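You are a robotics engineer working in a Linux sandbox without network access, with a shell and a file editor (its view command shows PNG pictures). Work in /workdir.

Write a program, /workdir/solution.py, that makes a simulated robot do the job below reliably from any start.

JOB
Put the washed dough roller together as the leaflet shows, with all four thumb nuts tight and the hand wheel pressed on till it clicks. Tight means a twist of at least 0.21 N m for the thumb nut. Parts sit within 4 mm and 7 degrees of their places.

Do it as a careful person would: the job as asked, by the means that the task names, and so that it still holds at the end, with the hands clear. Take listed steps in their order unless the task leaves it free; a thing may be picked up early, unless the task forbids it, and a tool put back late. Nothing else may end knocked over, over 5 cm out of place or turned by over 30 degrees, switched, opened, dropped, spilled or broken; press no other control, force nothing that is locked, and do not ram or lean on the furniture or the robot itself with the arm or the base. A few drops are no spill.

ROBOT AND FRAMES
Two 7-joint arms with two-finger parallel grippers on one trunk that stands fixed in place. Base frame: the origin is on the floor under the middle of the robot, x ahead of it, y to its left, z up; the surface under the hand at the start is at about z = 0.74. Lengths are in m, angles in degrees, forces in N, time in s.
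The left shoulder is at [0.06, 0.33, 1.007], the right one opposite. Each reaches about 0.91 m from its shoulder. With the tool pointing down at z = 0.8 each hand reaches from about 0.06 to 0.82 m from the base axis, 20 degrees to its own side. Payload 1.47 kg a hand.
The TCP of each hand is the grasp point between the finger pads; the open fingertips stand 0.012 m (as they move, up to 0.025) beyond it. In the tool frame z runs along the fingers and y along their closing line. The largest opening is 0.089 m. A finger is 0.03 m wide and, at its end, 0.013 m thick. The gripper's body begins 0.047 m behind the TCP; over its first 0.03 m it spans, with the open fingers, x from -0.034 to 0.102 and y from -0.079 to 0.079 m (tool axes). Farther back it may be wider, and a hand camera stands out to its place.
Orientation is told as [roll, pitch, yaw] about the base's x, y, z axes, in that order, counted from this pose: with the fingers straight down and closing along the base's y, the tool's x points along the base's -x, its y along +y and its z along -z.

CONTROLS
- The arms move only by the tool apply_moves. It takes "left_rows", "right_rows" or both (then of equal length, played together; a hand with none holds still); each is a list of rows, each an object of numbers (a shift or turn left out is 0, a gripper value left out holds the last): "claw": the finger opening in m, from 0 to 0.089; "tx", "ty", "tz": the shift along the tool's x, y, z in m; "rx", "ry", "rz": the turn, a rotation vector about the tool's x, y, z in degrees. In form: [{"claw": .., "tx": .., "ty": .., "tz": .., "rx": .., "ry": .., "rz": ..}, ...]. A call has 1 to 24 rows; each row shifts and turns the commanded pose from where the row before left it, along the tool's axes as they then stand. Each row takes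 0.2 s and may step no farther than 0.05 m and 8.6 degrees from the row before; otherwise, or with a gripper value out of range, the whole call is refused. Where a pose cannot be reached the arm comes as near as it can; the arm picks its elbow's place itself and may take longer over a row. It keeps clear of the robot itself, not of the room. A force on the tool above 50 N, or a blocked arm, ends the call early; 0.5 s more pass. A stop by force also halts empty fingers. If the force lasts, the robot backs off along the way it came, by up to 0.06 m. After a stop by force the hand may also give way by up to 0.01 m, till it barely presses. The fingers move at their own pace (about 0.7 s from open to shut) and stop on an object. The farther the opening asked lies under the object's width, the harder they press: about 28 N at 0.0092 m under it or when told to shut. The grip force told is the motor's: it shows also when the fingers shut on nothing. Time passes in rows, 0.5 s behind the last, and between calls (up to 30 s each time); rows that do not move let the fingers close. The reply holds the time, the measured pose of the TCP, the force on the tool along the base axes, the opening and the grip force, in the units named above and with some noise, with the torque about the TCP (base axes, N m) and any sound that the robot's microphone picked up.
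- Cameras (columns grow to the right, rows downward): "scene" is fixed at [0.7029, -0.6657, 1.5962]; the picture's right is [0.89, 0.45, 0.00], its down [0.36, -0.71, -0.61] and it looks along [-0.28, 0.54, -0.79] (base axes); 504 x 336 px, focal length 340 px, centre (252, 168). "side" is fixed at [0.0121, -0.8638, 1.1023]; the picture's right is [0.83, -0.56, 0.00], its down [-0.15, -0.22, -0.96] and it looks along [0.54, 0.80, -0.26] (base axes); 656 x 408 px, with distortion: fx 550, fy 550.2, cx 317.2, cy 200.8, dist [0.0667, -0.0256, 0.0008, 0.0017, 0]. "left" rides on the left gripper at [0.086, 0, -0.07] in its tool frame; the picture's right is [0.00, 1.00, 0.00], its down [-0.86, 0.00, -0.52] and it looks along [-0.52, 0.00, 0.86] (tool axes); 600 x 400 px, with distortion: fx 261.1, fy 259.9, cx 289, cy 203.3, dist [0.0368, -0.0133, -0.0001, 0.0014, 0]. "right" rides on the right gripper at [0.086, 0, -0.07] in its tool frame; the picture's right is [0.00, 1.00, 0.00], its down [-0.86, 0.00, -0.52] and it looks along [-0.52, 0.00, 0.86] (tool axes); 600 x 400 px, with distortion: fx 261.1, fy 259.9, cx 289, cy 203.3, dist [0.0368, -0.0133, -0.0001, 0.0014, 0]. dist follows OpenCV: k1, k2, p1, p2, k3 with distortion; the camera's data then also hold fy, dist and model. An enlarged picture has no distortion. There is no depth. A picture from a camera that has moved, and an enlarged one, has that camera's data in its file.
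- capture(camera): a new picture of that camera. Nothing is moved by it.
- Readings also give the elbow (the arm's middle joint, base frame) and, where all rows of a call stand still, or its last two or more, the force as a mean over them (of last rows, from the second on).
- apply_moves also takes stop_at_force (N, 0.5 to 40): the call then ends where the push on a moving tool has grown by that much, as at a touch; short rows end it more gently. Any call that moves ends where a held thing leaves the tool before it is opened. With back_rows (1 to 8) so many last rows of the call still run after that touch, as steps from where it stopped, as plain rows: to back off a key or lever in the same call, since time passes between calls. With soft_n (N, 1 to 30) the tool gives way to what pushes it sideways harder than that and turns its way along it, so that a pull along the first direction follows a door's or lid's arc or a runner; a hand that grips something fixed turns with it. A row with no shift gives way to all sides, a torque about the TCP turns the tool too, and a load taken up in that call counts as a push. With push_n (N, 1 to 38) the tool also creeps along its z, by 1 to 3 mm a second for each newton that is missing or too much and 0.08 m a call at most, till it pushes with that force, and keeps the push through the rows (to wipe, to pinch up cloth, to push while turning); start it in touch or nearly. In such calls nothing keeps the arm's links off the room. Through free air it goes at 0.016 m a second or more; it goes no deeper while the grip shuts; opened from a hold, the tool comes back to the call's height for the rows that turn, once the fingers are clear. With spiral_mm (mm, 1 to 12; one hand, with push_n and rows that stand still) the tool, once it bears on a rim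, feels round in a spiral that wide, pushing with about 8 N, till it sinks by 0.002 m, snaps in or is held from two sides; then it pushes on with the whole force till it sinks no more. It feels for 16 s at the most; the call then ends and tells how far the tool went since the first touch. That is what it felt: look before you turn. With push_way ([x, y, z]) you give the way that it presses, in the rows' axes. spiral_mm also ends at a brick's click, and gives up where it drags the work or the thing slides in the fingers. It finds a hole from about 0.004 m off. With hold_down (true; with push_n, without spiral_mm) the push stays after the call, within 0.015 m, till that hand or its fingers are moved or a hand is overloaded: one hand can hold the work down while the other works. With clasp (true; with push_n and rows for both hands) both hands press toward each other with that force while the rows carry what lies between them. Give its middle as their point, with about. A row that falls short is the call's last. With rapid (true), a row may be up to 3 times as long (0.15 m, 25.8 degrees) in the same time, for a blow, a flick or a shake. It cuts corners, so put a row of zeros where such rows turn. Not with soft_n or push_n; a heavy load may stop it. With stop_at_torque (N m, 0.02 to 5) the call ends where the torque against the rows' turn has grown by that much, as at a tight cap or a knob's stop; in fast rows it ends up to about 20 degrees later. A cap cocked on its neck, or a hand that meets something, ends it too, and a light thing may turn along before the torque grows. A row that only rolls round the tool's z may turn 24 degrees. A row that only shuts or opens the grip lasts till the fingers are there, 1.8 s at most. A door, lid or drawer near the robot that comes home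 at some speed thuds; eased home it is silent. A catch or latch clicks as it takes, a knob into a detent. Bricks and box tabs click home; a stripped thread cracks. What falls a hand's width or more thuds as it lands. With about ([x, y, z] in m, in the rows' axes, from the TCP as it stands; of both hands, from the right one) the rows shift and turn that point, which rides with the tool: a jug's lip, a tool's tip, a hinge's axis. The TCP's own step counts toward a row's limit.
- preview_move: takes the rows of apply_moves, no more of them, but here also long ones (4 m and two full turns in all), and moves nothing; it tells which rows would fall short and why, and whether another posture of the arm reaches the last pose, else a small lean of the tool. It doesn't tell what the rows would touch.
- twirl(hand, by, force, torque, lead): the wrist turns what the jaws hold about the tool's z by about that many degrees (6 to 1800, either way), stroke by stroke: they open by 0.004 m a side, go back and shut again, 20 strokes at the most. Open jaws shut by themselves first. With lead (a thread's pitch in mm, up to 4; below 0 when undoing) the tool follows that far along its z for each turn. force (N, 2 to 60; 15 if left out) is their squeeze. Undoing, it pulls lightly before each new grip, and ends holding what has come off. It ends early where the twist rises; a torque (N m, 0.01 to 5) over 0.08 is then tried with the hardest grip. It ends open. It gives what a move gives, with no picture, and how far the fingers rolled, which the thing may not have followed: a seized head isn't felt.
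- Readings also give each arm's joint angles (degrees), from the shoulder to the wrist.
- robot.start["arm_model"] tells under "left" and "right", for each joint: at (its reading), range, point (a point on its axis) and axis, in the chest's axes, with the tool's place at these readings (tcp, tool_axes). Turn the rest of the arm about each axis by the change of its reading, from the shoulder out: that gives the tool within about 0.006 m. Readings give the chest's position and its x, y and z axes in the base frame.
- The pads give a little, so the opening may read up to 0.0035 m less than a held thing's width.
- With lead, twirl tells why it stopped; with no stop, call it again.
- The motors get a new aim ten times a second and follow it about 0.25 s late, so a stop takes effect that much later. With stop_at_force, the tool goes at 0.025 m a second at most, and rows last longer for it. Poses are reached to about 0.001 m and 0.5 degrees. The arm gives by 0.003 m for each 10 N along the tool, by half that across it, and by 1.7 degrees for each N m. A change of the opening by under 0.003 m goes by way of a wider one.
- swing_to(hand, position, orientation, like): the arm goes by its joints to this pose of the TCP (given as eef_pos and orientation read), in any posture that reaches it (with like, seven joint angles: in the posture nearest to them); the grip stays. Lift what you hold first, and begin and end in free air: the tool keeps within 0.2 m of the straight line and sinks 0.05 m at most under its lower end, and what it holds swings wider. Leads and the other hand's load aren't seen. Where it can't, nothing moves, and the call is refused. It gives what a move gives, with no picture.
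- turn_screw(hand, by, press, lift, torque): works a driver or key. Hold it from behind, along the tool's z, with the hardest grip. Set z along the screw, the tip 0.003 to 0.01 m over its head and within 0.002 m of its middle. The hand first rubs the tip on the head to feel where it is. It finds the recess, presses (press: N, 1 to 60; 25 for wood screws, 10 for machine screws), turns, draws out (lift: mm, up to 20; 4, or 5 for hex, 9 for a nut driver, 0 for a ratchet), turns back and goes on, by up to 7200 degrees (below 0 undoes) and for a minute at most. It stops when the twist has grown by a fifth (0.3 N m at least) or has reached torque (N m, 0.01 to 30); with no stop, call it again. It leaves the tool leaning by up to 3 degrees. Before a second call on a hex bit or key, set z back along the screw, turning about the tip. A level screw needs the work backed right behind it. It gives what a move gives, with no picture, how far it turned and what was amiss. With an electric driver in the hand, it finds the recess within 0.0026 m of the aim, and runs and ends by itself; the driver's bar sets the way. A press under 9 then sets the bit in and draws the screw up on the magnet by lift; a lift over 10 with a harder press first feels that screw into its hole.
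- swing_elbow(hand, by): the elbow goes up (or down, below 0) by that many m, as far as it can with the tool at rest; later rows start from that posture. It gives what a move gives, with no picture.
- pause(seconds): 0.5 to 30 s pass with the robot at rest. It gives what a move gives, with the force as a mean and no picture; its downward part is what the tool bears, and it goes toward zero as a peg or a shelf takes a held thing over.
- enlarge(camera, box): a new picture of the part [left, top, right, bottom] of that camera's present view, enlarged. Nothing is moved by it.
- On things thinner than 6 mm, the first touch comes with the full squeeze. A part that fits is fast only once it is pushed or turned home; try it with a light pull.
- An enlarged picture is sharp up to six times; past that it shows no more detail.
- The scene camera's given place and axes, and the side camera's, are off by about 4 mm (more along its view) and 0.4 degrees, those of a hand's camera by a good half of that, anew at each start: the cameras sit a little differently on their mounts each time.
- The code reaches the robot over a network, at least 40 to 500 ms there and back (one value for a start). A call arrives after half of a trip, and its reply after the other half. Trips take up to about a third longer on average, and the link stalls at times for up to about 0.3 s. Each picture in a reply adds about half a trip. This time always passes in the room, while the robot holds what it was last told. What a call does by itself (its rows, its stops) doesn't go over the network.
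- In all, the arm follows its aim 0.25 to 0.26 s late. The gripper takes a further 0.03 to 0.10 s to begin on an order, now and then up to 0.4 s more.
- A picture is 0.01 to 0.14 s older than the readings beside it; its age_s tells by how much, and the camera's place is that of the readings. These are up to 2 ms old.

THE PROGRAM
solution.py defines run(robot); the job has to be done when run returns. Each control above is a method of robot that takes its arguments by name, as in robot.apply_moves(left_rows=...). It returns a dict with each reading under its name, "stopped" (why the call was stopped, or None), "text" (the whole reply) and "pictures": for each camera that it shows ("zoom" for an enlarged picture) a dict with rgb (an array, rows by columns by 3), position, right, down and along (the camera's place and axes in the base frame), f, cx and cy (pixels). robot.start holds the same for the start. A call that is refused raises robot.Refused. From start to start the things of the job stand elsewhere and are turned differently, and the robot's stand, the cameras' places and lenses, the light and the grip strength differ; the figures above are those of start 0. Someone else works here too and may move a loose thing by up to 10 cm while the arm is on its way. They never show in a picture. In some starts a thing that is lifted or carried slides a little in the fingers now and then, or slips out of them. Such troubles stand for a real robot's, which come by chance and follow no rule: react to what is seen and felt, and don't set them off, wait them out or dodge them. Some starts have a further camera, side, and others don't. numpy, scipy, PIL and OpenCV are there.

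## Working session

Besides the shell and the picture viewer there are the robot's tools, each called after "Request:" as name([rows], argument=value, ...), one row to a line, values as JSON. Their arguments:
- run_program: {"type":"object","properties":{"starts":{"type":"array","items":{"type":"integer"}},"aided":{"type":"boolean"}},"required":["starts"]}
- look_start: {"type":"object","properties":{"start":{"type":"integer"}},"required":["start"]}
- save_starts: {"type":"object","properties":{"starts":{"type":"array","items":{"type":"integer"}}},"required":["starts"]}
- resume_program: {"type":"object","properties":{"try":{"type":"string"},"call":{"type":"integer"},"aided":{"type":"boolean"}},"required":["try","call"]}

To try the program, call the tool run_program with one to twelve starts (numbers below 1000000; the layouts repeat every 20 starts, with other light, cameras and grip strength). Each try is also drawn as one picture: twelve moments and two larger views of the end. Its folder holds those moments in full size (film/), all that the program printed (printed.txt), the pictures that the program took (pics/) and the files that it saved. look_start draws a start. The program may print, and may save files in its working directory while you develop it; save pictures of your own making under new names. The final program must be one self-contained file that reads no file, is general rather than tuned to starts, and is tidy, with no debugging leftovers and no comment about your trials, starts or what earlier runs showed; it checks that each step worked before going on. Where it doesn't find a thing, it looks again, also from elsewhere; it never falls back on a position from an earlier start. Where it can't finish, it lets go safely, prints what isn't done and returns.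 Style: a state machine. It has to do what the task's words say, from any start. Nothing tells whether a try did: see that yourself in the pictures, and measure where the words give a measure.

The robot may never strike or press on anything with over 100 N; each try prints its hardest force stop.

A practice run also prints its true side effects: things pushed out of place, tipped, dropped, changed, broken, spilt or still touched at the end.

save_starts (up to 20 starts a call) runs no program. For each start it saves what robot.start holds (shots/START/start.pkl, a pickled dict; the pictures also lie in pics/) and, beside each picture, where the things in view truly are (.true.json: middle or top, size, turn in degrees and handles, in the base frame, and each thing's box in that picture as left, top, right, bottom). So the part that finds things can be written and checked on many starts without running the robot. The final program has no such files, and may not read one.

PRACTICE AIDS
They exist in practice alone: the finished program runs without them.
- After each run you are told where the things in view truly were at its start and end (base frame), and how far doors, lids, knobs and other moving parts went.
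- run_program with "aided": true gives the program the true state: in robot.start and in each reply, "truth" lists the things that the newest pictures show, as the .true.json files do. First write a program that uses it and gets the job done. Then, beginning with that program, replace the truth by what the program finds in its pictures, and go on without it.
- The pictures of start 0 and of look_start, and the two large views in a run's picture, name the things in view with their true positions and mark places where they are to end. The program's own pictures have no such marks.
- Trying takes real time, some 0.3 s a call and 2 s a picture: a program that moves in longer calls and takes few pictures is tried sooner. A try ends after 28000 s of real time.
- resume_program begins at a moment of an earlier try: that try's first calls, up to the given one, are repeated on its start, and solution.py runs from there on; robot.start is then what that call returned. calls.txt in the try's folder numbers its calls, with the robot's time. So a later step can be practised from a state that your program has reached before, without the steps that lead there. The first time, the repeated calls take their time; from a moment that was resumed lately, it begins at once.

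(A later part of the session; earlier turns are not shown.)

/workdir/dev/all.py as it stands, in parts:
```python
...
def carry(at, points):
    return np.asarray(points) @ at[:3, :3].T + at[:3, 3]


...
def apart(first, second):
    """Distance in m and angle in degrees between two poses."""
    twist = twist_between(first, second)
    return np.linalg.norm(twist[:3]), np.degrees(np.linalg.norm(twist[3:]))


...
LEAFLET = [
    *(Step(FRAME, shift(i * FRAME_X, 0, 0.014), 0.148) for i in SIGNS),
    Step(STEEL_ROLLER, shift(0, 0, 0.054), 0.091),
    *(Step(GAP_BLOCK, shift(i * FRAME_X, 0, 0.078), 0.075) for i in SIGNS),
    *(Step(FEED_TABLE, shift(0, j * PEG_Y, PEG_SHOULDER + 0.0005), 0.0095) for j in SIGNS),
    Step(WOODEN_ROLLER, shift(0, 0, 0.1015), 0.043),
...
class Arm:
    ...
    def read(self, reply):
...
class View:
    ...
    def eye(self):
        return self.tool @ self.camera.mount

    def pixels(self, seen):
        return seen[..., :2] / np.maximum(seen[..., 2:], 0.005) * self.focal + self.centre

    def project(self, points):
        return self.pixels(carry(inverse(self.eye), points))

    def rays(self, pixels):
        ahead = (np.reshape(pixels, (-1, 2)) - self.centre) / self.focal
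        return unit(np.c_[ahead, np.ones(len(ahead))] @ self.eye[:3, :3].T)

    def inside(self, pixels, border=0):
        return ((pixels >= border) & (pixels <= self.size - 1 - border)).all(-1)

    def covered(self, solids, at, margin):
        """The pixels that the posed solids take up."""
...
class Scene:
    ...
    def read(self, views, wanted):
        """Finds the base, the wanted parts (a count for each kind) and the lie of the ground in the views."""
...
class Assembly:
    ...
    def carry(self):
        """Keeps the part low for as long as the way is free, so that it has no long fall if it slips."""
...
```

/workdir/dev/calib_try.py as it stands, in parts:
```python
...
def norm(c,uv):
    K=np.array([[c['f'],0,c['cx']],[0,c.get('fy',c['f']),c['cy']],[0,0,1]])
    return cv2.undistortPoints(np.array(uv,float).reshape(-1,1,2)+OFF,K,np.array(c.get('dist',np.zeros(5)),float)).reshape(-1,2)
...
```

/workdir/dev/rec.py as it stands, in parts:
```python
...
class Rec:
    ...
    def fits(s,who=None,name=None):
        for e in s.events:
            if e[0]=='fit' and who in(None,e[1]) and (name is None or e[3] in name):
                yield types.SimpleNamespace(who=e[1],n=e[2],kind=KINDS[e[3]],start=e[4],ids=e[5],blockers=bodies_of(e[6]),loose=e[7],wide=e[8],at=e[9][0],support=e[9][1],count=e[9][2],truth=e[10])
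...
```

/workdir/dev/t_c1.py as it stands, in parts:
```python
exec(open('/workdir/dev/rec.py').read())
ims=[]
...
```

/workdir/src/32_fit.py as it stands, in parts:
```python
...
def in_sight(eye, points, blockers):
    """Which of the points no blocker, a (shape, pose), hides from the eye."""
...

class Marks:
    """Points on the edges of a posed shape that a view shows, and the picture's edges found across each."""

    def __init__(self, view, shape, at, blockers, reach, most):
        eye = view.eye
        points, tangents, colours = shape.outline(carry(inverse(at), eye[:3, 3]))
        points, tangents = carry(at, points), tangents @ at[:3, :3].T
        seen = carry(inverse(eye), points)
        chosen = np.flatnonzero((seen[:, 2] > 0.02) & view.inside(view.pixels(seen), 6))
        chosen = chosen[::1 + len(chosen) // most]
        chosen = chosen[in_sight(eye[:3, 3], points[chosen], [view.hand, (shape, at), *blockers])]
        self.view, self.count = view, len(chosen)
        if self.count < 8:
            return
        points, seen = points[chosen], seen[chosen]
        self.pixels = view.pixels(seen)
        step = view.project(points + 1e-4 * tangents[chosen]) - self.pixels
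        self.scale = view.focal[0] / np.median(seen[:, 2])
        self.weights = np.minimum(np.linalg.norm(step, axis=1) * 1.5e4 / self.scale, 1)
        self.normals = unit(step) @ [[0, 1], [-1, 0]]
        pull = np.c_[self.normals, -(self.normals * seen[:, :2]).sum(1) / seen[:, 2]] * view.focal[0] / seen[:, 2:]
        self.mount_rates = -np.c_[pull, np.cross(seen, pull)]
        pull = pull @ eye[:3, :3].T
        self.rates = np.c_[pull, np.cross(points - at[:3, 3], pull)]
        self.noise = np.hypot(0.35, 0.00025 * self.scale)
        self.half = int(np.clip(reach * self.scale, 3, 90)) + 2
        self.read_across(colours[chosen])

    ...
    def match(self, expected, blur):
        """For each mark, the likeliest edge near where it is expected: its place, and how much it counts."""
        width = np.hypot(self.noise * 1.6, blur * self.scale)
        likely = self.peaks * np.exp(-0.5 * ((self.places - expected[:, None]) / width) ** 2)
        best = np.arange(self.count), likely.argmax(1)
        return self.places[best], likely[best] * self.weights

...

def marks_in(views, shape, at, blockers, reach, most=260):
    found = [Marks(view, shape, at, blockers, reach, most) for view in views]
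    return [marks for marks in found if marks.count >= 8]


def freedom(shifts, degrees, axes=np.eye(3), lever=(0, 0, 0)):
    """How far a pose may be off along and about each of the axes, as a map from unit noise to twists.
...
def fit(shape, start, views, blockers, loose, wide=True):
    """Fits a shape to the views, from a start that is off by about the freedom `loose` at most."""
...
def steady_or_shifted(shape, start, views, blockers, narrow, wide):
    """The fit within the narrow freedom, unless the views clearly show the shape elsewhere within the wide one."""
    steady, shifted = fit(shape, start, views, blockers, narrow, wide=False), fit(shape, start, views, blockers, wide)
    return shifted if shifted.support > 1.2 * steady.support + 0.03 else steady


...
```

View /workdir/dev/v.png

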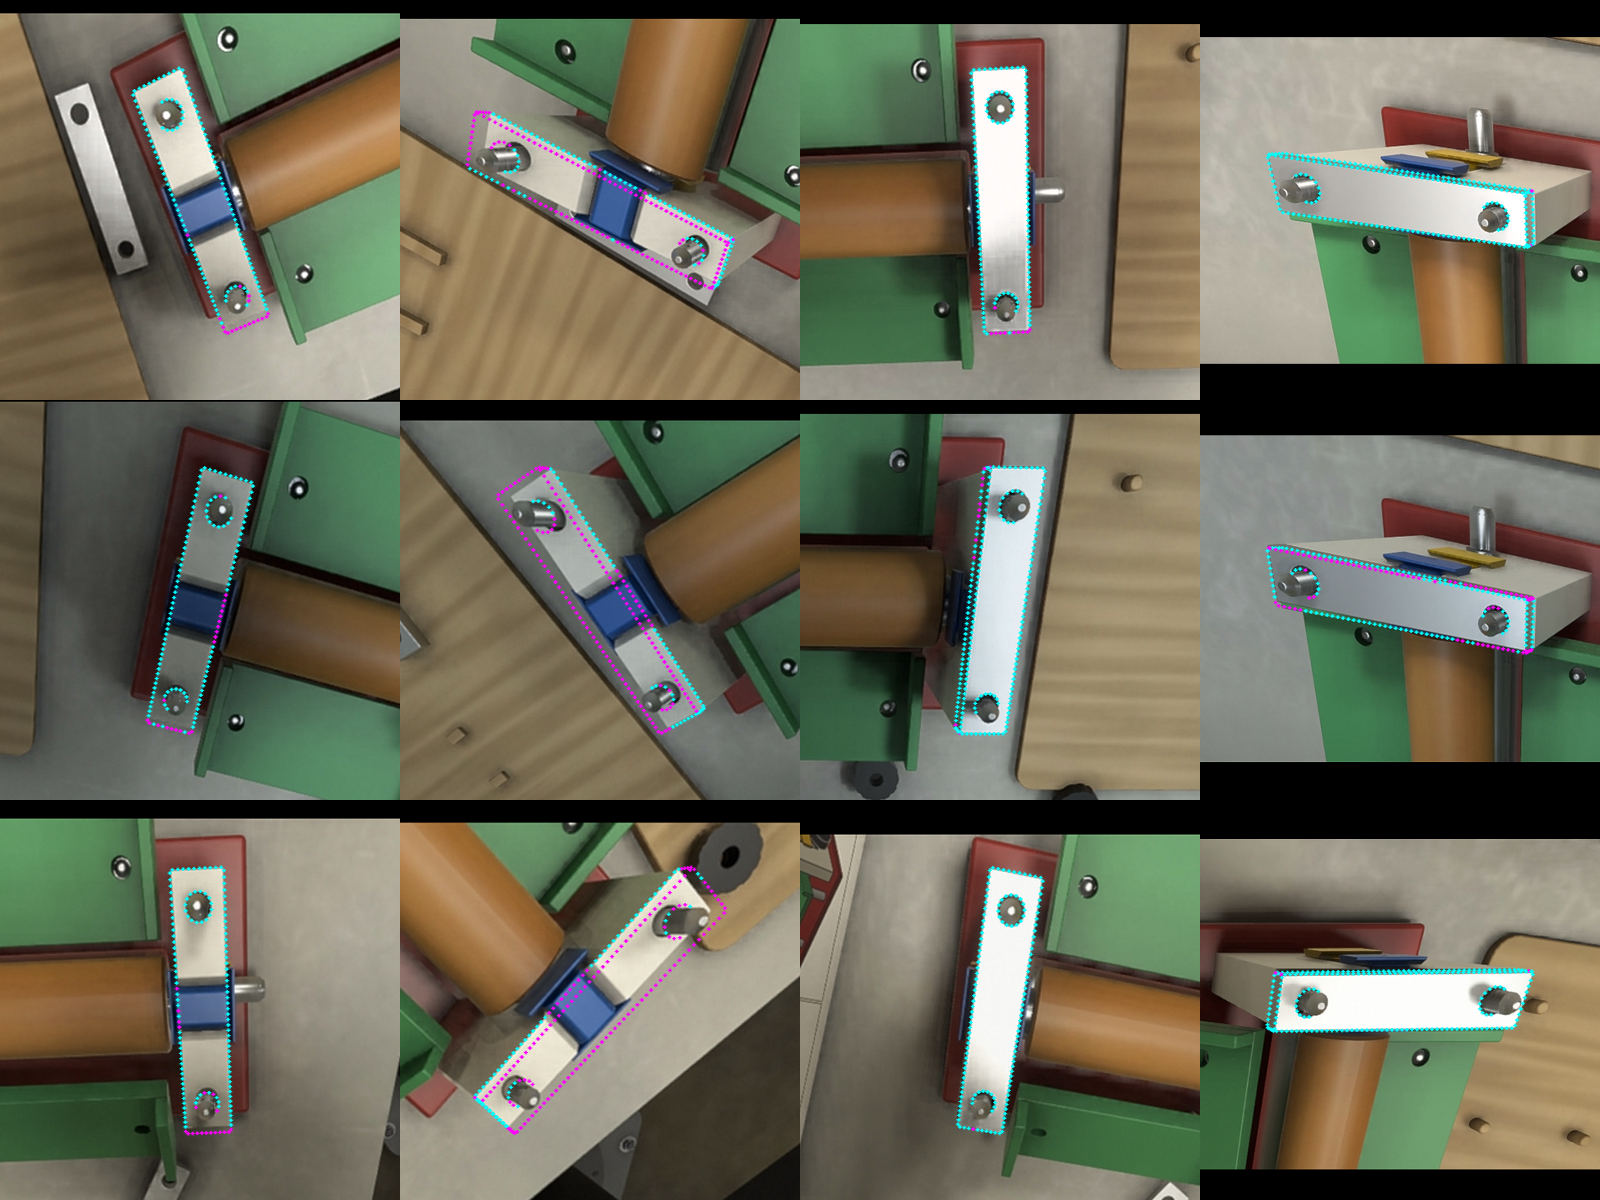

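```bash
cd /workdir && cat src/40_scene.py src/45_plan.py src/36_relief.py
```

```text
# ------------------------------------------------------------------ what is where

CLUTTER_HEIGHT, CLUTTER_OVERHANG = 0.05, 0.014


@dataclass(eq=False)
class Thing:
    """A part on the table; until it is `exact`, it is only roughly known and needs a close look."""
    kind: Kind
    at: np.ndarray
    exact: bool = True

    @property
    def body(self):
        return self.kind.bulk if self.kind.patch and not self.exact else self.kind.shape, self.at

    @property
    def middle(self):
        return carry(self.at, self.kind.core)

    def surroundings(self, margin):
        return carry(self.at, box(*zip(self.kind.shape.middle - self.kind.shape.half - margin,
                                       self.kind.shape.middle + self.kind.shape.half + margin)).corners)


class Scene:
    """The base, the parts fitted to it, the loose parts, and everything else that is on the table."""
    BASE_FREEDOM = freedom((0.004, 0.004, 0.00005), (0, 0, 2.5))

    def __init__(self):
        self.base, self.fitted, self.loose = None, [], []
        self.leaflet, self.pegs, self.cradles = [], [], []
        self.blanks = []  # places where a close look showed no part
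        self.bumps = []  # tool poses that the fingers could not get down to
        self.mishap = None  # the part that last went astray, where it was last known to be
        self.front, self.ground, self.reliefs = 0.2, Relief([]), {}

    def bodies(self, without=None):
        machine = [self.base.body, *self.fitted_bodies(self.base.at)] if self.base else []
        return machine + [thing.body for thing in self.loose if thing is not without]

    def fitted_bodies(self, base_at):
        return [(step.kind.shape, base_at @ step.seat) for step in self.fitted]

    def relief(self, without=None):
        bodies = self.bodies(without)
        key = self.ground, *(at.tobytes() for _, at in bodies)
        if key not in self.reliefs:
            self.reliefs = {key: Relief(bodies, self.ground)}
        return self.reliefs[key]

    def neighbours(self, part):
        """The loose things that may be in the way of the fingers at this part, the nearest first."""
        def gap(thing):
            points = carry(inverse(thing.at) @ part.at, part.kind.shape.points)
            return min(solid.gap(points).min() for solid in thing.body[0].solids)
        return sorted((thing for thing in self.loose if thing is not part and gap(thing) < 0.03), key=gap)

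    def read(self, views, wanted):
        """Finds the base, the wanted parts (a count for each kind) and the lie of the ground in the views."""
        self.find_base(views)
        self.loose = []
        self.leaflet = find_leaflet(views) or self.leaflet
        self.front = self.find_front(views)
        hidden = [(Shape([solid]), UPRIGHT) for solid in self.leaflet]
        chart = self.chart(views, 0.003, self.bodies() + hidden, self.front - 0.04)
        for kind in wanted:
            if not kind.patch:
                self.find_large(chart, kind, wanted[kind])
        if not self.fitted:
            lying = [freedom(0.002, (0 if thing.kind.rolls else 1, 1, 2), thing.at[:3, :3])
                     for thing in self.loose]
            calibrate([self.base, *self.loose], [self.BASE_FREEDOM, *lying], views, [(0, 0.001), (0, 0.0005), (0, 0.0003), (0, 0)])
            self.pegs = self.pegs or [(FRAME_PEGS, thing.at) for thing in self.loose if thing.kind is FRAME]
        chart = self.chart(views, 0.002, self.bodies() + hidden, self.front + 0.002)
        self.map_ground(chart)
        for kind in sorted(wanted, key=lambda kind: -kind.patch):
            if kind.patch:
                self.find_small(chart, kind, wanted[kind])
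        self.cradles = self.cradles or [thing.body for thing in self.loose
                                        if thing.kind in (STEEL_ROLLER, WOODEN_ROLLER, BAR, WHEEL)]

    def chart(self, views, cell, known, near):
        middle = self.base.at[1, 3]
        return Chart(views, (near, middle - 0.68), (0.90, middle + 0.66), cell, known)

    def find_base(self, views):
        shape, found = BASE.shape, Fit(None)
        if self.base:
            found = fit(shape, self.base.at, views, self.fitted_bodies(self.base.at), self.BASE_FREEDOM)
        if found.support < 0.4:
            chart = Chart(views, (0.15, -0.45), (0.85, 0.55), 0.004)
            for guess in outline_guesses(chart, shape, standing(shape, UPRIGHT, TABLE), range(0, 180, 6), 3):
                found = best_of([found, fit(shape, guess, views, self.fitted_bodies(guess), self.BASE_FREEDOM)])
        if found.at is None:
            raise Trouble("the base is not to be seen")
        base = Thing(BASE, found.at)
        if not self.fitted:
            calibrate([base], [self.BASE_FREEDOM], views, [(0.008, 0), (0.006, 0), (0.003, 0), (0, 0.001), (0, 0.0005)])
            found = fit(shape, base.at, views, [], self.BASE_FREEDOM, wide=False)
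        if found.support < 0.25:
            raise Trouble("the base is not to be seen")
        if self.base and self.base.at[:3, 0] @ base.at[:3, 0] < 0:
            base.at = base.at @ turn(Z, 180)
        self.base = base

    def find_front(self, views):
        """The table's front edge: where the dark floor gives way to the light top."""
        middle = self.base.at[1, 3]
        chart = Chart(views, (0.12, middle - 0.35), (self.base.at[0, 3], middle + 0.35), 0.003)
        shade, weight = chart.blend(TABLE, View.shade)
        seen = weight > 0.25
        rises = (np.diff(shade.mean(2), axis=1) * (seen[:, 1:] & seen[:, :-1])).mean(0)
        return chart.places((ndimage.gaussian_filter1d(rises, 1).argmax() + 0.5, 0))[0]

    def doubt(self, place):
        return 0.3 * sum(np.linalg.norm((place - blank)[:2]) < 0.015 for blank in self.blanks)

    def large_guesses(self, chart, kind, count):
        """Batches of poses to try, with the merit that settles it: lying flat, leaning near a mishap, the best so far."""
        for rest, rise in itertools.product(kind.rests, (0.003, -0.008, 0.014)):
            yaws = range(0, 360 if kind is STEEL_ROLLER or rest is not UPRIGHT else 180, 6)
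            yield outline_guesses(chart, kind.shape, standing(kind.shape, rest, BOARD_TOP + rise), yaws, count + 3), 0.44
        if self.mishap:
            near = Chart(chart.views, self.mishap.middle[:2] - 0.17, self.mishap.middle[:2] + 0.17, 0.004)
            yield leaning_guesses(near, kind, self.relief(), 24), 0.44
        yield [], -np.inf

    def find_large(self, chart, kind, count):
        def promise(found):
            return found.merit() - self.doubt(carry(found.at, kind.core))

        fits = []
        for guesses, enough in self.large_guesses(chart, kind, count):
            fits += [take_on(kind, guess, chart.views, self.bodies()) for guess in guesses]
            for found in sorted(fits, key=promise, reverse=True):
                thing = Thing(kind, found.at, exact=found.merit() > 0.33)
                taken = any(np.linalg.norm(thing.middle - other.middle) < 0.03 for other in self.loose)
                if count and promise(found) > enough and found.merit() > 0.19 and found.count > 100 and not taken:
                    self.loose.append(thing)
                    chart.hide([thing.body])
                    count -= 1
            if not count:
                return

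    def find_small(self, chart, kind, count):
        """Takes the best patches on the ground; after a mishap with such a part, also those on the machine."""
        colour, core, height = kind.shape.solids[0].colour, kind.core, kind.shape.half[2]
        on_ground = patch_guesses(chart, colour, kind.patch, np.array([TABLE, BOARD_TOP]) + 1.2 * height, count + 4)
        guesses = [(self.ground.rested(kind.shape, pose(place - core)), score) for place, score in on_ground
                   if self.ground.lift(place[None]) < 0.01]
        if self.mishap and self.mishap.kind is kind:
            alike = [(shape, at) for shape, at in self.bodies() if shape.solids[0].colour == colour]
            near = Chart(chart.views, self.base.at[:2, 3] - 0.17, self.base.at[:2, 3] + 0.17, chart.cell,
                         alike + [thing.body for thing in self.loose])
            guesses += [(pose(place - core), score) for place, score
                        in patch_guesses(near, colour, kind.patch, TABLE + height + np.arange(0, 0.17, 0.004), 3)]
        for at, _ in sorted(guesses, key=lambda guess: self.doubt(carry(guess[0], core)) - guess[1]):
            thing = Thing(kind, at, exact=False)
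            if count and all(np.linalg.norm((thing.middle - other.middle)[:2]) > kind.patch for other in self.loose
                             if other.kind is kind):
                self.loose.append(thing)
                chart.hide([thing.body])
                count -= 1

    def map_ground(self, chart):
        """Maps the boards and the clutter; the room to the left of the boards is unknown and kept out of."""
        wood, weight = chart.blend(BOARD_TOP, lambda view: view.likeness(WOOD))
        boards = [cv2.boxPoints(cv2.minAreaRect(outline)) for outline in chart.patches(wood > 128, 0.07, 0.09)]
        odd = (weight > 0.25) & (wood / 255 + chart.colour(PLAIN, TABLE) + chart.colour(BLACK, TABLE) < 0.4)
        odd = cv2.fillPoly(odd.astype(np.uint8), [board.astype(np.int32) for board in boards], 0) if boards else odd
        feet = [chart.places(cv2.approxPolyDP(cv2.convexHull(outline), 1.5, True)[:, 0])
                for outline in chart.patches(odd, 0.02, 0.05)]
        clutter = [prism(foot, TABLE + CLUTTER_HEIGHT, CLUTTER_OVERHANG) for foot in feet]
        boards = [prism(chart.places(board), BOARD_TOP) for board in boards]
        left = max([self.base.at[1, 3] + 0.40] + [board.corners[:, 1].max() for board in boards]) + 0.16
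        beyond = box((0, 1.1), (left, left + 0.3), (TABLE, TABLE + 0.6))
        self.ground = Relief([(Shape([*boards, *clutter, *self.leaflet, beyond]), UPRIGHT), *self.pegs])
        chart.hide([(Shape([prism(foot, TABLE + CLUTTER_HEIGHT)]), UPRIGHT) for foot in feet])

    def orient(self, thing, views):
        """Finds out from close views how a part lies."""
        shape, core, blockers, found = thing.kind.shape, thing.kind.core, self.bodies(thing), Fit(thing.at)
        if not thing.kind.patch:
            return max((take_on(thing.kind, thing.at @ pose(pivot) @ flip @ pose(-pivot), views, blockers)
                        for pivot in (core, shape.solids[0].middle) for flip in FLIPS), key=Fit.merit)
        ground = self.relief(thing)
        for batch, degrees in zip(thing.kind.orientations, ((8, 8, 13), 15)):
            rough = []
            for turned in batch:
                start = moved(turned, thing.middle - carry(turned, core))
                start = moved(start, np.clip(ground.lift(carry(start, shape.points)), -0.006, 0.006) * Z)
                loose = freedom(0.0045, degrees, lever=-turned[:3, :3] @ core)
                rough.append(search(shape, start, views, [], loose, most=110, draws=600))
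            for start in sorted(rough, key=lambda each: -each.support)[:6]:
                loose = freedom(0.0015, 6, lever=-start.at[:3, :3] @ core)
                found = best_of([found, fit(shape, start.at, views, blockers, loose)])
            if found.support > 0.56:
                break
        return either_way_up(shape, found, views, blockers) if thing.kind is NUT else found

    def clearings(self, arms, radius):
        """The flattest open places: one for each arm and one for both."""
        relief, stride = Relief(self.cradles, self.relief()), 5
        heights = relief.heights[::stride, ::stride] * relief.UNIT + TABLE
        places = relief.LOW + np.dstack(np.mgrid[:heights.shape[0], :heights.shape[1]][::-1]) * stride * relief.CELL
        surveyed = (places[..., 0] > self.front) & (np.abs(places[..., 1] - self.base.at[1, 3]) < 0.56)
        room = sum(ndimage.distance_transform_edt((np.abs(heights - level) < 0.001) & surveyed)
                   for level in (TABLE, BOARD_TOP)) * stride * relief.CELL
        awkward = [np.maximum(np.abs(np.linalg.norm(places - arm.shoulder[:2], axis=2) - 0.45) - 0.12, 0) for arm in arms]
        airy = ndimage.distance_transform_edt(heights < TABLE + 0.06) * stride * relief.CELL
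        far = np.linalg.norm(places - self.base.at[:2, 3], axis=2)
        scores = np.minimum(room, radius + 0.015) + 0.3 * np.minimum(room, radius + 0.05) + 0.12 * np.minimum(airy, 0.2) - 0.03 * far
        return [places.reshape(-1, 2)[np.argmax(scores - 0.4 * cost)] for cost in (sum(awkward), *awkward)]


# ------------------------------------------------------------------ planning

PICK_ROOM, RELEASE_ROOM = (0.018, 0.011, 0.006), (0.009, 0.005)


@dataclass(eq=False)
class Spot:
    """A pose that a part is taken from or brought to, and where, from there, it waits on the way."""
    at: np.ndarray
    waiting: np.ndarray
    step: Step = None


@dataclass
class Stance:
    """How a hand stands at a spot, and how far its fingers open there."""
    cost: float = np.inf
    tool: np.ndarray = None
    opening: float = 0.0


@dataclass
class Plan:
    cost: float = np.inf
    arm: Arm = None
    grip: Grip = None
    pick: Stance = None
    goal: Spot = None


def on_table(at):
    return Spot(at, 0.055 * Z)


def seat_of(step, base):
    """The step's spot; the part waits before its entry, and higher than the rods."""
    waiting = (step.entry + 0.008) * np.array(step.out, float)
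    waiting[2] = ROD_TOP + 0.022 - carry(step.seat, step.kind.shape.corners)[:, 2].min()
    return Spot(base.at @ step.seat, base.at[:3, :3] @ waiting, step)


def way_off(tool):
    """The steepest way up that does not take a finger against what lies between them."""
    return unit(Z - tool[2, 1] * tool[:3, 1])


class Planner:
    """Chooses arm, grip and stances for one part.

    The hand may stay short of its stance by `give`; if it is `staying`, it keeps to its present orientation.
    """

    def __init__(self, arms, scene, part, give=0.0, staying=False):
        self.arms, self.scene, self.kind, self.give, self.staying = arms, scene, part.kind, give, staying
        self.relief, self.stances = scene.relief(part), {}

    def stance(self, arm, spot, grip, rooms):
        key = arm, spot, grip, rooms
        if key not in self.stances:
            options, best = [], Stance()
            for same in self.kind.symmetries:
                tool = spot.at @ same @ grip.at
                change = apart(tool, arm.now)[1] if self.staying else 0
                if tool[2, 2] < -0.47 and abs(tool[2, 1]) < 0.74 and change < 20:
                    cost = np.degrees(np.arccos(min(-tool[2, 2], 1))) / 40 + 3 * abs(tool[2, 1]) + change / 5
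                    cost += 4 * sum(apart(tool, bump)[0] < 0.03 and abs(tool[:3, 1] @ bump[:3, 1]) > 0.85
                                    for bump in self.scene.bumps)
                    options.append((cost + max(arm.strain(tool), arm.strain(moved(tool, spot.waiting))), tool))
            for (cost, tool), (rank, room) in itertools.product(sorted(options, key=lambda o: o[0]), enumerate(rooms)):
                cost, opening = cost + 0.4 * rank, grip.width + room
                slant = round(np.degrees(np.arctan2(-tool[2, 0], -tool[2, 2])), -1)
                if cost < best.cost and not grip.fouls(self.kind.shape, opening, slant):
                    cost += self.relief.tightness(moved(tool, self.give * Z), grip.width, opening)
                    if abs(tool[2, 1]) > 0.3 and cost < best.cost:
                        cost += 2 + self.relief.tightness(moved(tool, 0.04 * way_off(tool)), grip.width, opening)
                    best = Stance(cost, tool, opening) if cost < best.cost else best
            self.stances[key] = best
        return self.stances[key]

    def direct(self, origin, goals, grips=None):
        """The best way to bring the part to a goal in one grip; `goals` gives the cost that follows each."""
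        best, least = Plan(), min(goals.values(), default=np.inf)
        for grip, arm in itertools.product(sorted(grips or self.kind.grips, key=lambda grip: grip.cost), self.arms):
            if grip.cost + least >= best.cost:
                break
            pick = self.stance(arm, origin, grip, PICK_ROOM)
            for goal, onward in goals.items():
                cost = grip.cost + pick.cost + onward
                if cost < best.cost and not (goal.step and grip.cost >= ROUGH):
                    cost += self.stance(arm, goal, grip, RELEASE_ROOM).cost
                    best = Plan(cost, arm, grip, pick, goal) if cost < best.cost else best
        return best

    def lay_bys(self):
        """Spots on open ground where the part can be set down; a roller would roll off them."""
        shape, spots = self.kind.shape, []
        for place in () if self.kind.rolls else self.scene.clearings(self.arms, np.linalg.norm(shape.half)):
            for turned in products(turns(Z, 45), self.kind.rests):
                at = self.relief.rested(shape, moved(turned, np.r_[place, TABLE] - carry(turned, shape.middle)))
                points = carry(at, shape.points)
                level = abs(points[:, 2].min() - TABLE - self.relief.lift(np.r_[place, TABLE][None])) < 0.001
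                new = all(max(apart(at @ same, spot.at)) > 0.05 for spot in spots[-24:] for same in self.kind.symmetries)
                if level and new and self.relief.lift(points, 0.009) < 0.001 and points[:, 0].min() > self.scene.front:
                    spots.append(on_table(at))
        return spots

    def plan(self, origin, goals, relays=True):
        """Straight to a goal if that goes well enough; else by way of lay-bys, to change the grip or the hand."""
        goals, spots = dict.fromkeys(goals, 0.0), []
        best = self.direct(origin, goals)
        for bearable in (9, 24, 45) if relays else ():
            if best.cost > bearable:
                spots = spots or self.lay_bys()
                goals = {**goals, **{spot: 3 + self.direct(spot, goals).cost for spot in spots}}
                best = self.direct(origin, goals)
        return best if best.arm else self.direct(origin, goals, self.kind.spare_grips)


def has_room(arm, tool, relief):
    """Whether the arm can hold its hand there, well clear of everything."""
    return arm.strain(tool) < np.inf and relief.lift(carry(tool, hand_skin(hand_at(WIDEST))[1][::4]), 0.02) < -0.02


def vantages(arm, thing, scene, count, avoid=()):
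    """Tool poses from which the hand camera has a good look at the thing, each from another side."""
    relief, blockers = scene.relief(), scene.bodies(thing)
    probes = carry(thing.at, thing.kind.shape.points[::len(thing.kind.shape.points) // 30])
    options = []
    for off, ahead, aside in itertools.product(range(-120, 121, 40), (25, 6), (-26, -13, 0, 13, 26)):
        tool = looking_at(thing.middle, arm.bearing(thing.at) + 180 + off, 0.29, 0, ahead, aside)
        if has_room(arm, tool, relief):
            eye = carry(tool, CAMERA_MOUNT[:3, 3])
            way = unit(thing.middle - eye)
            hidden = 1 - in_sight(eye, probes, blockers).mean()
            options.append((4 * hidden + 3 * (1 + way[2]) + 0.3 * arm.strain(tool), tool, way))
    chosen, ways, last = [], [unit(thing.middle - view.eye[:3, 3]) for view in avoid], arm.now
    for _ in range(count if options else 0):
        def cost(option):
            angle = min([np.degrees(np.arccos(min(option[2] @ other, 1))) for other in ways] + [32])
            trip = np.linalg.norm(option[1][:3, 3] - last[:3, 3]) + abs(arm.roll_for(option[1]) - arm.roll_for(last)) / 250
            return option[0] + trip - angle / 12
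        _, last, way = min(options, key=cost)
        chosen.append(last)
        ways.append(way)
    return chosen


# ------------------------------------------------------------------ room to move in

class Relief:
    """The height of everything on the table, on a grid of 1 mm."""
    LOW, SIZE, CELL, UNIT = np.array([0.0, -0.85]), np.array([1100, 1750]), 0.001, 0.0001

    def __init__(self, bodies, ground=None):
        self.heights = np.zeros(self.SIZE[::-1], np.int16) if ground is None else ground.heights.copy()
        self.grown = {0: self.heights}
        for shape, at in bodies:
            for solid in shape.solids:
                self.add(solid, at)

    def add(self, solid, at):
        cells = np.clip((carry(at, solid.corners)[:, :2] - self.LOW) / self.CELL + 0.5, 0, self.SIZE - 1).astype(int)
        (left, near), (right, far) = cells.min(0), cells.max(0) + 1
        x = self.LOW[0] + np.arange(left, right) * self.CELL
        y = self.LOW[1] + np.arange(near, far)[:, None] * self.CELL
        top, bottom = np.inf, -np.inf
        for normal, offset in zip(solid.planes[:, :3] @ at[:3, :3].T, solid.planes[:, 3]):
            rise = normal[2] if abs(normal[2]) > 1e-6 else 1e-6
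            height = (normal @ at[:3, 3] - offset - normal[0] * x - normal[1] * y) / rise
            top, bottom = (np.minimum(top, height), bottom) if rise > 0 else (top, np.maximum(bottom, height))
        window = self.heights[near:far, left:right]
        window[:] = np.maximum(window, np.where(top >= bottom, (top - TABLE) / self.UNIT + 0.5, 0))

    def under(self, points, margin=0.0):
        """For each point, the height of the highest thing within the margin, sideways, of it."""
        cells = round(margin / self.CELL)
        if cells not in self.grown:
            form = cv2.MORPH_ELLIPSE if 1 < cells < 10 else cv2.MORPH_RECT
            self.grown[cells] = cv2.dilate(self.heights, cv2.getStructuringElement(form, (2 * cells + 1,) * 2))
        column, row = (((points[..., k] - self.LOW[k]) / self.CELL + 0.5).astype(int) for k in (0, 1))
        return TABLE + self.grown[cells].take(row * self.SIZE[0] + column, mode="clip") * self.UNIT

    def lift(self, points, margin=0.0):
        """How far the points must rise to be over all that lies within the margin of them."""
        return (self.under(points, margin) - points[:, 2]).max()

    def rested(self, shape, at):
        return moved(at, self.lift(carry(at, shape.points)) * Z)

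    def way_out(self, shape, at):
        """The shortest level shift that brings a part out from under all that hangs over it."""
        points = carry(at, shape.points)
        shifts = [distance * turned[:3, 0] for distance in np.arange(0, 0.1, 0.008) for turned in turns(Z, 30)]
        return next((by for by in shifts if self.lift(points + by) < 0.012), 0 * Z)

    def tightness(self, tool, width, opening):
        """How little room the hand has at this pose as it closes on a part; infinite if it has none."""
        fingers, rest = (carry(tool, points) for points in hand_skin(hand_at(width), hand_at(opening)))
        if self.lift(fingers, 0.001) > -0.0012 or self.lift(rest, 0.002) > -0.002:
            return np.inf
        return (sum(cost for margin, cost in ((0.005, 0.3), (0.003, 0.8), (0.002, 1.2)) if self.lift(fingers, margin) > -0.0012)
                + sum(cost for margin, cost in ((0.009, 0.8), (0.005, 1.2), (0.003, 2.0)) if self.lift(rest, margin) > -margin))

    def route(self, arm, goal, points):
        """Two poses, over the hand and over the goal, between which these points of the tool clear everything."""
        height = min(arm.now[2, 3], goal[2, 3])
        while True:
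            ends = [arm.pulled_in(at_height(at, height)) if height > at[2, 3] + 0.002 else at for at in (arm.now, goal)]
            lack = max(self.lift(carry(at, points), 0.02) for at in [ends[0], *arm.line(*ends), *arm.sweep(*ends)]) + 0.02
            if lack < 0 or height >= TABLE + 0.38:
                return ends
            height = min(height + min(lack, 0.06) + 0.006, TABLE + 0.38)

    def last_low(self, arm, goal, points):
        """The farthest pose toward the goal that these points of the tool get to while they stay low."""
        last, rise = arm.now, 0.0
        for at in arm.line(arm.now, at_height(goal, arm.now[2, 3])):
            lack = self.lift(carry(at, points), 0.03) + 0.024
            if lack > 0.06:
                break
            last, rise = at, max(rise, lack)
        return moved(last, rise * Z)
```

```bash
cd /workdir && cat src/00_head.py src/10_shapes.py src/20_arm.py; ls runs/*/rec.pkl | wc -l; du -sh runs; df -h /workdir | tail -1
```

```text
"""Assembles the dough roller with two arms, guided by the hand cameras and by touch."""
import collections
import contextlib
import enum
import functools
import itertools
from dataclasses import dataclass

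import cv2
import numpy as np
from scipy import ndimage
from scipy.spatial import ConvexHull
from scipy.spatial.transform import Rotation

X, Y, Z = np.eye(3)
SIGNS = (-1, 1)


# ------------------------------------------------------------------ poses (4 x 4 matrices)

def pose(place=(0, 0, 0), axes=None):
    result = np.eye(4)
    result[:3, 3] = place
    if axes is not None:
        result[:3, :3] = axes
    return result


def shift(x=0.0, y=0.0, z=0.0):
    return pose((x, y, z))


def rotation(vector):
    return cv2.Rodrigues(np.asarray(vector, float))[0]


def turn(axis, degrees):
    return pose(axes=rotation(axis * np.radians(degrees)))


def rotation_vector(axes):
    return Rotation.from_matrix(axes).as_rotvec()


def inverse(at):
    return pose(-at[:3, :3].T @ at[:3, 3], at[:3, :3].T)


def carry(at, points):
    return np.asarray(points) @ at[:3, :3].T + at[:3, 3]


def moved(at, by):
    return pose(by) @ at


def at_height(at, height):
    return moved(at, (height - at[2, 3]) * Z)


def nudge(at, twist):
    """The pose shifted by twist[:3] and turned about its own origin by twist[3:], in base axes."""
    return pose(at[:3, 3] + twist[:3], rotation(twist[3:]) @ at[:3, :3])


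def twist_between(start, end):
    return np.r_[end[:3, 3] - start[:3, 3], rotation_vector(end[:3, :3] @ start[:3, :3].T)]


def apart(first, second):
    """Distance in m and angle in degrees between two poses."""
    twist = twist_between(first, second)
    return np.linalg.norm(twist[:3]), np.degrees(np.linalg.norm(twist[3:]))


def heading(at):
    return np.degrees(np.arctan2(at[1, 0], at[0, 0]))


def unit(vector):
    return vector / np.maximum(np.linalg.norm(vector, axis=-1, keepdims=True), 1e-12)


def turns(axis, step):
    return [turn(axis, degrees) for degrees in range(0, 360, step)]


def products(first, second):
    return [one @ other for one in first for other in second]


def wrapped(degrees):
    return (degrees + 180) % 360 - 180


POINTING_DOWN = turn(Y, 180)


def tool_pose(place, orientation):
    axes = Rotation.from_euler("xyz", orientation, degrees=True).as_matrix()
    return pose(place, axes) @ POINTING_DOWN


def orientation_of(tool):
    return Rotation.from_matrix((tool @ POINTING_DOWN)[:3, :3]).as_euler("xyz", degrees=True).tolist()


def upright_tool(place, yaw, lean=(0, 0, 0)):
    return pose(place, rotation(lean)) @ turn(Z, yaw) @ POINTING_DOWN


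def lean_and_yaw(tool):
    """Splits a tool's orientation into a lean from the vertical (a rotation vector) and a yaw in degrees."""
    axis = np.array([tool[1, 2], -tool[0, 2], 0.0])
    lean = unit(axis) * np.arctan2(np.linalg.norm(axis), -tool[2, 2])
    return lean, heading(rotation(-lean) @ -tool[:3, :3])


# ------------------------------------------------------------------ shapes

HOLE, RED, GREEN, YELLOW, BLUE, ORANGE, WOOD, PLAIN, BLACK = range(9)


class Solid:
    """A convex body: its corners, its planes (n . p + d <= 0 inside) and its edges."""

    def __init__(self, corners, colour=PLAIN):
        corners = np.array(corners, float)
        hull = ConvexHull(corners)
        self.colour = colour
        self.corners = corners[hull.vertices]
        _, first, face = np.unique(np.round(hull.equations, 5) + 0.0, axis=0,
                                   return_index=True, return_inverse=True)
        self.planes = hull.equations[first]
        self.edges = []
        for i, neighbours in enumerate(hull.neighbors):
            for k, j in enumerate(neighbours):
                if i < j and face[i] != face[j]:
                    start, end = corners[np.delete(hull.simplices[i], k)]
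                    self.edges.append((start, end, self.planes[face[i], :3], self.planes[face[j], :3]))
        self.middle, self.half = (corners.min(0) + corners.max(0)) / 2, np.ptp(corners, axis=0) / 2
        self.radius = np.linalg.norm(corners - self.middle, axis=1).max()

    def gap(self, points):
        """A lower bound on each point's distance from the body; below zero inside it."""
        return (points @ self.planes[:, :3].T + self.planes[:, 3]).max(-1)

    def skin(self, spacing):
        """Points spread over the surface."""
        axes = [middle + np.linspace(-half, half, 2 + int(2 * half / spacing))
                for middle, half in zip(self.middle, self.half)]
        grid = np.stack(np.meshgrid(*axes), -1).reshape(-1, 3)
        grid = grid[np.abs(self.gap(grid)) < spacing / 2]
        for _ in range(2):
            gaps = grid @ self.planes[:, :3].T + self.planes[:, 3]
            grid = grid - gaps.max(1)[:, None] * self.planes[gaps.argmax(1), :3]
        return np.vstack([grid, self.corners])

    def entry(self, eye, targets):
        """How far along each line from the eye to its target the body begins (inf if it is missed)."""
        ways, to_middle = targets - eye, self.middle - eye
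        result = np.full(len(ways), np.inf)
        near = (ways @ to_middle) ** 2 > (to_middle @ to_middle - self.radius ** 2) * (ways * ways).sum(1)
        if near.any():
            rate = ways[near] @ self.planes[:, :3].T
            rate[np.abs(rate) < 1e-12] = 1e-12
            crossing = -(self.planes[:, :3] @ eye + self.planes[:, 3]) / rate
            enter = np.where(rate < 0, crossing, -np.inf).max(1)
            leave = np.where(rate > 0, crossing, np.inf).min(1)
            result[near] = np.where((enter < leave) & (enter > 0), enter, np.inf)
        return result


def span(half):
    return -half, half


def box(xs, ys, zs, colour=PLAIN):
    return Solid(list(itertools.product(xs, ys, zs)), colour)


def prism(outline, top, margin=0.0):
    return Solid(np.vstack([circle(Z, (x, y, z), margin, 8) for x, y in outline for z in (TABLE, top)]))


def circle(axis, middle, radius, sides):
    angles = (np.arange(sides) + 0.5) * 2 * np.pi / sides
    first, second = np.roll(axis, 1), np.roll(axis, 2)
    return middle + radius * (np.outer(np.cos(angles), first) + np.outer(np.sin(angles), second))


def lathed(axis, profile, colour=PLAIN, through=(0, 0, 0)):
    """A convex body of revolution; the profile lists (place along the axis, radius)."""
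    sides = 40 if max(radius for _, radius in profile) > 0.012 else 20
    return Solid(np.vstack([circle(axis, through + axis * along, radius, sides)
                            for along, radius in profile]), colour)


class Shape:
    """A thing made of solids, with points along its edges and round the mouths of its holes."""

    def __init__(self, solids, holes=(), spacing=0.002):
        self.solids = solids
        self.corners = np.vstack([solid.corners for solid in solids])
        self.middle, self.half = (self.corners.min(0) + self.corners.max(0)) / 2, np.ptp(self.corners, axis=0) / 2
        self.holes, self.spacing = holes, spacing

    def edges(self):
        """For each point on an edge: its place, the edge's direction, the two faces' normals, and its colour."""
        rows, colours = [], []
        for solid in self.solids:
            own = []
            for start, end, first, second in solid.edges:
                count = max(1, round(np.linalg.norm(end - start) / self.spacing))
                for share in (np.arange(count) + 0.5) / count:
                    own.append((start + share * (end - start), unit(end - start), first, second))
            own = np.array(own)
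            free = np.ones(len(own), bool)
            for other, (out, back) in itertools.product(self.solids, ((2, 3), (3, 2))):
                if other is not solid:
                    free &= other.gap(own[:, 0] + 2e-4 * own[:, out] - 1e-4 * own[:, back]) > 0
            rows.extend(own[free])
            colours += [solid.colour] * free.sum()
        for axis, middle, radius in self.holes:
            for point in circle(np.abs(axis), np.array(middle), radius, 16):
                inward = unit(middle - point)
                rows.append((point, np.cross(axis, inward), axis, inward))
                colours.append(HOLE)
        return (*np.array(rows).transpose(1, 0, 2), np.array(colours))

    @property
    def points(self):
        return self.edges[0]

    def skin(self):
        return np.vstack([self.points, *(solid.skin(0.008) for solid in self.solids)])

    def outline(self, eye):
        """The points, directions and colours of the contours and of the sharp edges that face the eye."""
        points, tangents, first, second, colours = self.edges
        toward, sharp = unit(eye - points), (first * second).sum(1) < 0.6
        first, second = (toward * first).sum(1), (toward * second).sum(1)
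        shown = (first * second < 0) | (sharp & (first > 0) & (second > 0))
        shown &= (colours != HOLE) | (first > 0.2)
        return points[shown], tangents[shown], colours[shown]

    def entry(self, eye, targets):
        return np.min([solid.entry(eye, targets) for solid in self.solids], 0)


# ------------------------------------------------------------------ arms

class Trouble(Exception):
    """A step did not work out; the state machine decides what follows."""


class Dropped(Trouble):
    """The held part has left the fingers."""


class Arm:
    """One arm: where it is, where it can go, and the calls that move it."""

    def __init__(self, robot, side):
        self.robot, self.side = robot, side
        self.sign = 1 if side == "left" else -1
        model = robot.start["arm_model"][side]
        chest, along = np.array(robot.start["chest position"]), np.array(model["tool_axes"][2])
        points, tcp = chest + model["point"], chest + model["tcp"]
        self.joints = list(zip(points, unit(np.array(model["axis"])), model["at"]))
        self.limits, self.first_tool = np.transpose(model["range"]), pose(tcp, np.transpose(model["tool_axes"]))
        self.shoulder = points[1]
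        self.length = np.linalg.norm(points[3] - points[1]) + np.linalg.norm(points[4] - points[3])
        self.wrist_behind = (tcp - points[5]) @ along
        self.wrist_aside = np.linalg.norm(tcp - points[5] - self.wrist_behind * along)
        self.shunned, self.heard = [], ""
        self.read(robot.start)
        self.camera = Camera(self)

    def read(self, reply):
        self.reply = reply
        self.heard += reply.get("heard") or ""
        self.now = tool_pose(reply[self.side + "_eef_pos"], reply[self.side + "_orientation"])
        self.width = reply[self.side + "_width"]
        self.force = np.array(reply.get(self.side + "_mean force", reply[self.side + "_wrist_force"]))
        self.angles = np.array(reply[self.side + "_joint angles"], float)
        self.roll = self.sign * self.angles[6]

    def tool_at(self, angles):
        """The tool's pose at these joint angles, and the twist that each joint gives it there."""
        at, hinges = np.eye(4), []
        for (point, axis, first), angle in zip(self.joints, angles):
            hinges.append((carry(at, point), at[:3, :3] @ axis))
            at = at @ pose(point) @ turn(axis, angle - first) @ pose(-point)
        at, (points, axes) = at @ self.first_tool, np.swapaxes(hinges, 0, 1)
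        return at, np.c_[np.cross(axes, at[:3, 3] - points), axes].T

    def posture(self, tool, like=None):
        """Joint angles for the pose, with the elbow at its highest or as in `like`; None if there are none."""
        angles = (-self.sign * self.bearing(tool), 0, 0, 100, 0, 80, self.sign * self.roll_for(tool)) if like is None else like
        for _ in range(25):
            at, rates = self.tool_at(angles)
            error, rates[:, 2] = twist_between(at, tool), 0
            if np.abs(error).max() < 0.001:
                return angles if (self.limits[0] < angles).all() and (angles < self.limits[1]).all() else None
            angles = angles + np.clip(np.degrees(np.linalg.lstsq(rates, error, rcond=1e-3)[0]), -20, 20)
        return None

    def bearing(self, tool):
        return np.degrees(np.arctan2(tool[1, 3] - self.shoulder[1], tool[0, 3] - self.shoulder[0]))

    def roll_for(self, tool):
        """About where the last joint stands at this pose, in degrees from its middle, counted like a yaw."""
        return wrapped(lean_and_yaw(tool)[1] - self.bearing(tool) - 180)

    def slack(self, tool):
        """How far this pose is from where the arm would be fully stretched or fully folded."""
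        to_hand = tool[:3, 3] - self.wrist_behind * tool[:3, 2] - self.shoulder
        along = to_hand @ tool[:3, 2]
        stretch = np.hypot(np.linalg.norm(to_hand - along * tool[:3, 2]) - self.wrist_aside, along)
        return min(self.length - stretch, stretch - 0.12, np.hypot(*to_hand[:2]) - 0.14)

    def strain(self, tool):
        """How little the arm likes this pose; infinite if it is out of reach or has failed before."""
        slack = self.slack(tool)
        roll = abs(self.roll_for(tool)) if slack > 0.012 else np.inf
        if roll > 145 or any((np.array(apart(tool, other)) < (0.012, 12)).all() for other in self.shunned):
            return np.inf
        return (roll / 145) ** 4 + max(0.0, 0.05 - slack) * 30

    def pulled_in(self, tool):
        """The pose, drawn level toward the shoulder as far as it takes to reach it."""
        way = (self.shoulder - tool[:3, 3]) * (1, 1, 0)
        for _ in range(60):
            if self.slack(tool) > 0.01 or way @ way < 0.1:
                break
            tool = moved(tool, 0.005 * unit(way))
        return tool

    def between(self, start, goal, step, degrees=8.0):
        """Poses from start to goal, turning the way round that the last joint allows."""
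        (lean, yaw), (goal_lean, goal_yaw) = lean_and_yaw(start), lean_and_yaw(goal)
        roll = self.roll_for(start)
        if apart(start, self.now)[1] < 5:
            roll = self.roll + wrapped(roll - self.roll)
        spin = wrapped(goal_yaw - yaw)
        if abs(spin) > 10:
            spin = self.roll_for(goal) - roll + self.bearing(goal) - self.bearing(start)
        way = goal[:3, 3] - start[:3, 3]
        angle = np.hypot(spin, np.degrees(np.linalg.norm(goal_lean - lean)))
        angle *= np.sqrt(1 + np.linalg.norm([lean, goal_lean], axis=1).max() / 2)
        count = max(1, int(np.ceil(max(np.linalg.norm(way) / step, angle / degrees) - 1e-6)))
        return [upright_tool(start[:3, 3] + share * way, yaw + share * spin, lean + share * (goal_lean - lean))
                for share in np.arange(1, count + 1) / count]

    def line(self, start, goal):
        """Poses on the straightest way from start to goal that stays in reach."""
        return [self.pulled_in(at) for at in self.between(start, goal, 0.03)[:-1]] + [goal]

    def sweep(self, start, goal):
        """Poses on the way by the joints from start to goal; none if there is no such way close to the line."""
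        first, last = self.posture(start, self.angles), self.posture(goal)
        if first is None or last is None:
            return []
        poses = [self.tool_at(angles)[0] for angles in np.linspace(first, last, 3 + int(np.abs(last - first).max() / 4))]
        places = np.array(poses)[:, :3, 3]
        stray = np.linalg.norm(places - np.linspace(places[0], places[-1], len(places)), axis=1).max()
        return poses if stray < 0.17 and places[:, 2].min() > min(start[2, 3], goal[2, 3]) - 0.04 else []

    def rows_through(self, goals, step, degrees=8.0):
        poses = [self.now]
        for goal in goals:
            poses += self.between(poses[-1], goal, step, degrees)
        changes = [inverse(first) @ second for first, second in zip(poses, poses[1:])]
        return [dict(zip(("tx", "ty", "tz", "rx", "ry", "rz"),
                         np.r_[change[:3, 3], np.degrees(rotation_vector(change[:3, :3]))].tolist()))
                for change in changes]

    def can_reach(self, *goals):
        """Asks the robot whether the hand can come down to each of the goals in turn."""
        poses = []
        for goal in goals:
            over = self.pulled_in(at_height(goal, TABLE + 0.24))
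            poses += [over, goal, over]
        rows = self.rows_through(poses[:-1], 0.4, 90)
        return "fall short" not in self.robot.preview_move(**{self.side + "_rows": rows})["text"]

    def play(self, rows, **options):
        """Sends rows; returns why they were stopped, or None."""
        for first in range(0, len(rows), 24):
            self.read(self.robot.apply_moves(**{self.side + "_rows": rows[first:first + 24]}, **options))
            if self.reply["stopped"]:
                break
        return self.reply["stopped"]

    def move(self, *goals, step=0.04, claw=None, **options):
        """Goes through the goals in straight lines and comes to rest; returns why it was stopped, or None."""
        rows = self.rows_through(goals, step)
        if claw is not None:
            rows[0]["claw"] = float(claw)
        return self.play(rows + [{"tx": 0.0}] * 2, **options)

    def swing(self, goal):
        """Crosses free air by the joints, which leaves the elbow high and off the walls; else in a line."""
        if self.sweep(self.now, goal):
            with contextlib.suppress(self.robot.Refused):
                self.read(self.robot.swing_to(hand=self.side, position=goal[:3, 3].tolist(),
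                                              orientation=orientation_of(goal), like=np.array(self.posture(goal)).tolist()))
                return self.reply["stopped"]
        return self.move(*self.line(self.now, goal))

    def settle(self, goal, within=0.0007, along=Z):
        """Corrects the aim until the measured pose is the goal; along one way it need not be as exact."""
        for _ in range(4):
            error = self.now[:3, 3] - goal[:3, 3]
            distance = np.linalg.norm(error - 0.5 * (error @ along) * along)
            if distance < within and apart(self.now, goal)[1] < 0.6:
                break
            gain = 1.0 if distance > 0.0015 else 0.7
            if self.move(nudge(self.now, gain * twist_between(self.now, goal))):
                break

    def fingers(self, opening):
        self.play([{"claw": float(opening)}])
52
3.2G	runs
/dev/vda        252G  4.8G   77G   6% /
```

```bash
cd /workdir && cat > dev/t_c2.py <<'E'
exec(open('/workdir/dev/rec.py').read())
def shows_through(shape, at, views, bodies):
    met=sought=0
    for view in views:
        inner = ~cv2.dilate(np.uint8(~view.covered(shape.solids, at, 0)), np.ones((9,9),np.uint8)).astype(bool)
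        for body in bodies:
            for m in marks_in([view], *body, [o for o in bodies if o is not body], 0.003):
                hid = inner[tuple(m.pixels.round().astype(int).T[::-1])]
                # only those really behind
                ends = view.eye[:3,3] + view.rays(m.pixels)*m.depth[:,None]
                hid &= ~in_sight(view.eye[:3,3], ends, [(shape,at)])
                met += m.match(np.zeros(m.count), 0.0004)[1][hid].sum(); sought += m.weights[hid].sum()
    return met/(sought+5), sought
_init=Marks.__init__
src=open('/workdir/src/32_fit.py').read()
i=src.index('class Marks'); j=src.index('def marks_in')
exec(src[i:j].replace("self.pixels = view.pixels(seen)","self.pixels = view.pixels(seen); self.depth=np.linalg.norm(seen,axis=1)"))
out=[]
for run in sys.argv[1:]:
    r=Rec(run); last={}
    for f in r.fits('check'): 
        last.setdefault((tuple(f.ids),f.kind.name),f)
    for f in last.values():
        views=[r.view(i) for i in f.ids]
        base=f.blockers[0][1]
        def feats(kind,seat,bl):
            loose = freedom((0.0015, 0.0015, 0.003), 2, seat[:3, :3], -seat[:3,:3]@kind.core)
            g=steady_or_shifted(kind.shape,seat,views,bl,0.2*loose,loose)
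            near=[b for b in bl if np.linalg.norm(carry(b[1],b[0].middle)-seat[:3,3])<0.2]
            per=[fit(kind.shape,g.at,[v],bl,0.02*loose,wide=False).support for v in views]
            return g.support,g.weakest,min(per),*shows_through(kind.shape,g.at,views,near),g.count,float((np.array(apart(g.at, seat)) < (0.0035, 6)).all())
        x=feats(f.kind,f.start,f.blockers); print(run,f.n,'CHECKED',f.kind.name,np.array(x),flush=True)
        bl=f.blockers+[(f.kind.shape,f.start)]
        todo=[s for s in LEAFLET if not any(b[0] is s.kind.shape and np.linalg.norm((base@s.seat)[:3,3]-b[1][:3,3])<.004 for b in bl)]
        for s in todo[:4]:
            seat=base@s.seat
            if all(v.inside(v.project(carry(seat,s.kind.core)),20) for v in views):
                x=feats(s.kind,seat,bl); print(run,f.n,'EMPTY',s.kind.name,np.array(x),flush=True)
E
(python3 dev/t_c2.py 029_start229 029_start230 029_start231 029_start228 027_start200 027_start201 027_start203 > dev/c2a.txt 2>&1 &) ; python3 dev/t_c2.py 027_start204 027_start205 027_start206 027_start207 029_start234 029_start235 027_start202 > dev/c2b.txt 2>&1; sleep 15; tail -3 dev/c2a.txt; wc -l dev/c2?.txt
```

```text
027_start203 516 CHECKED thumb nut [  0.69   0.66   0.66   0.12 104.07 163.     1.  ]
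027_start203 516 EMPTY hand wheel [  0.08   0.03   0.03   0.53  59.23 278.     1.  ]
027_start203 551 CHECKED hand wheel [  0.55   0.53   0.53   0.1  110.67 362.     1.  ]
  355 dev/c2a.txt
  321 dev/c2b.txt
  676 total
```

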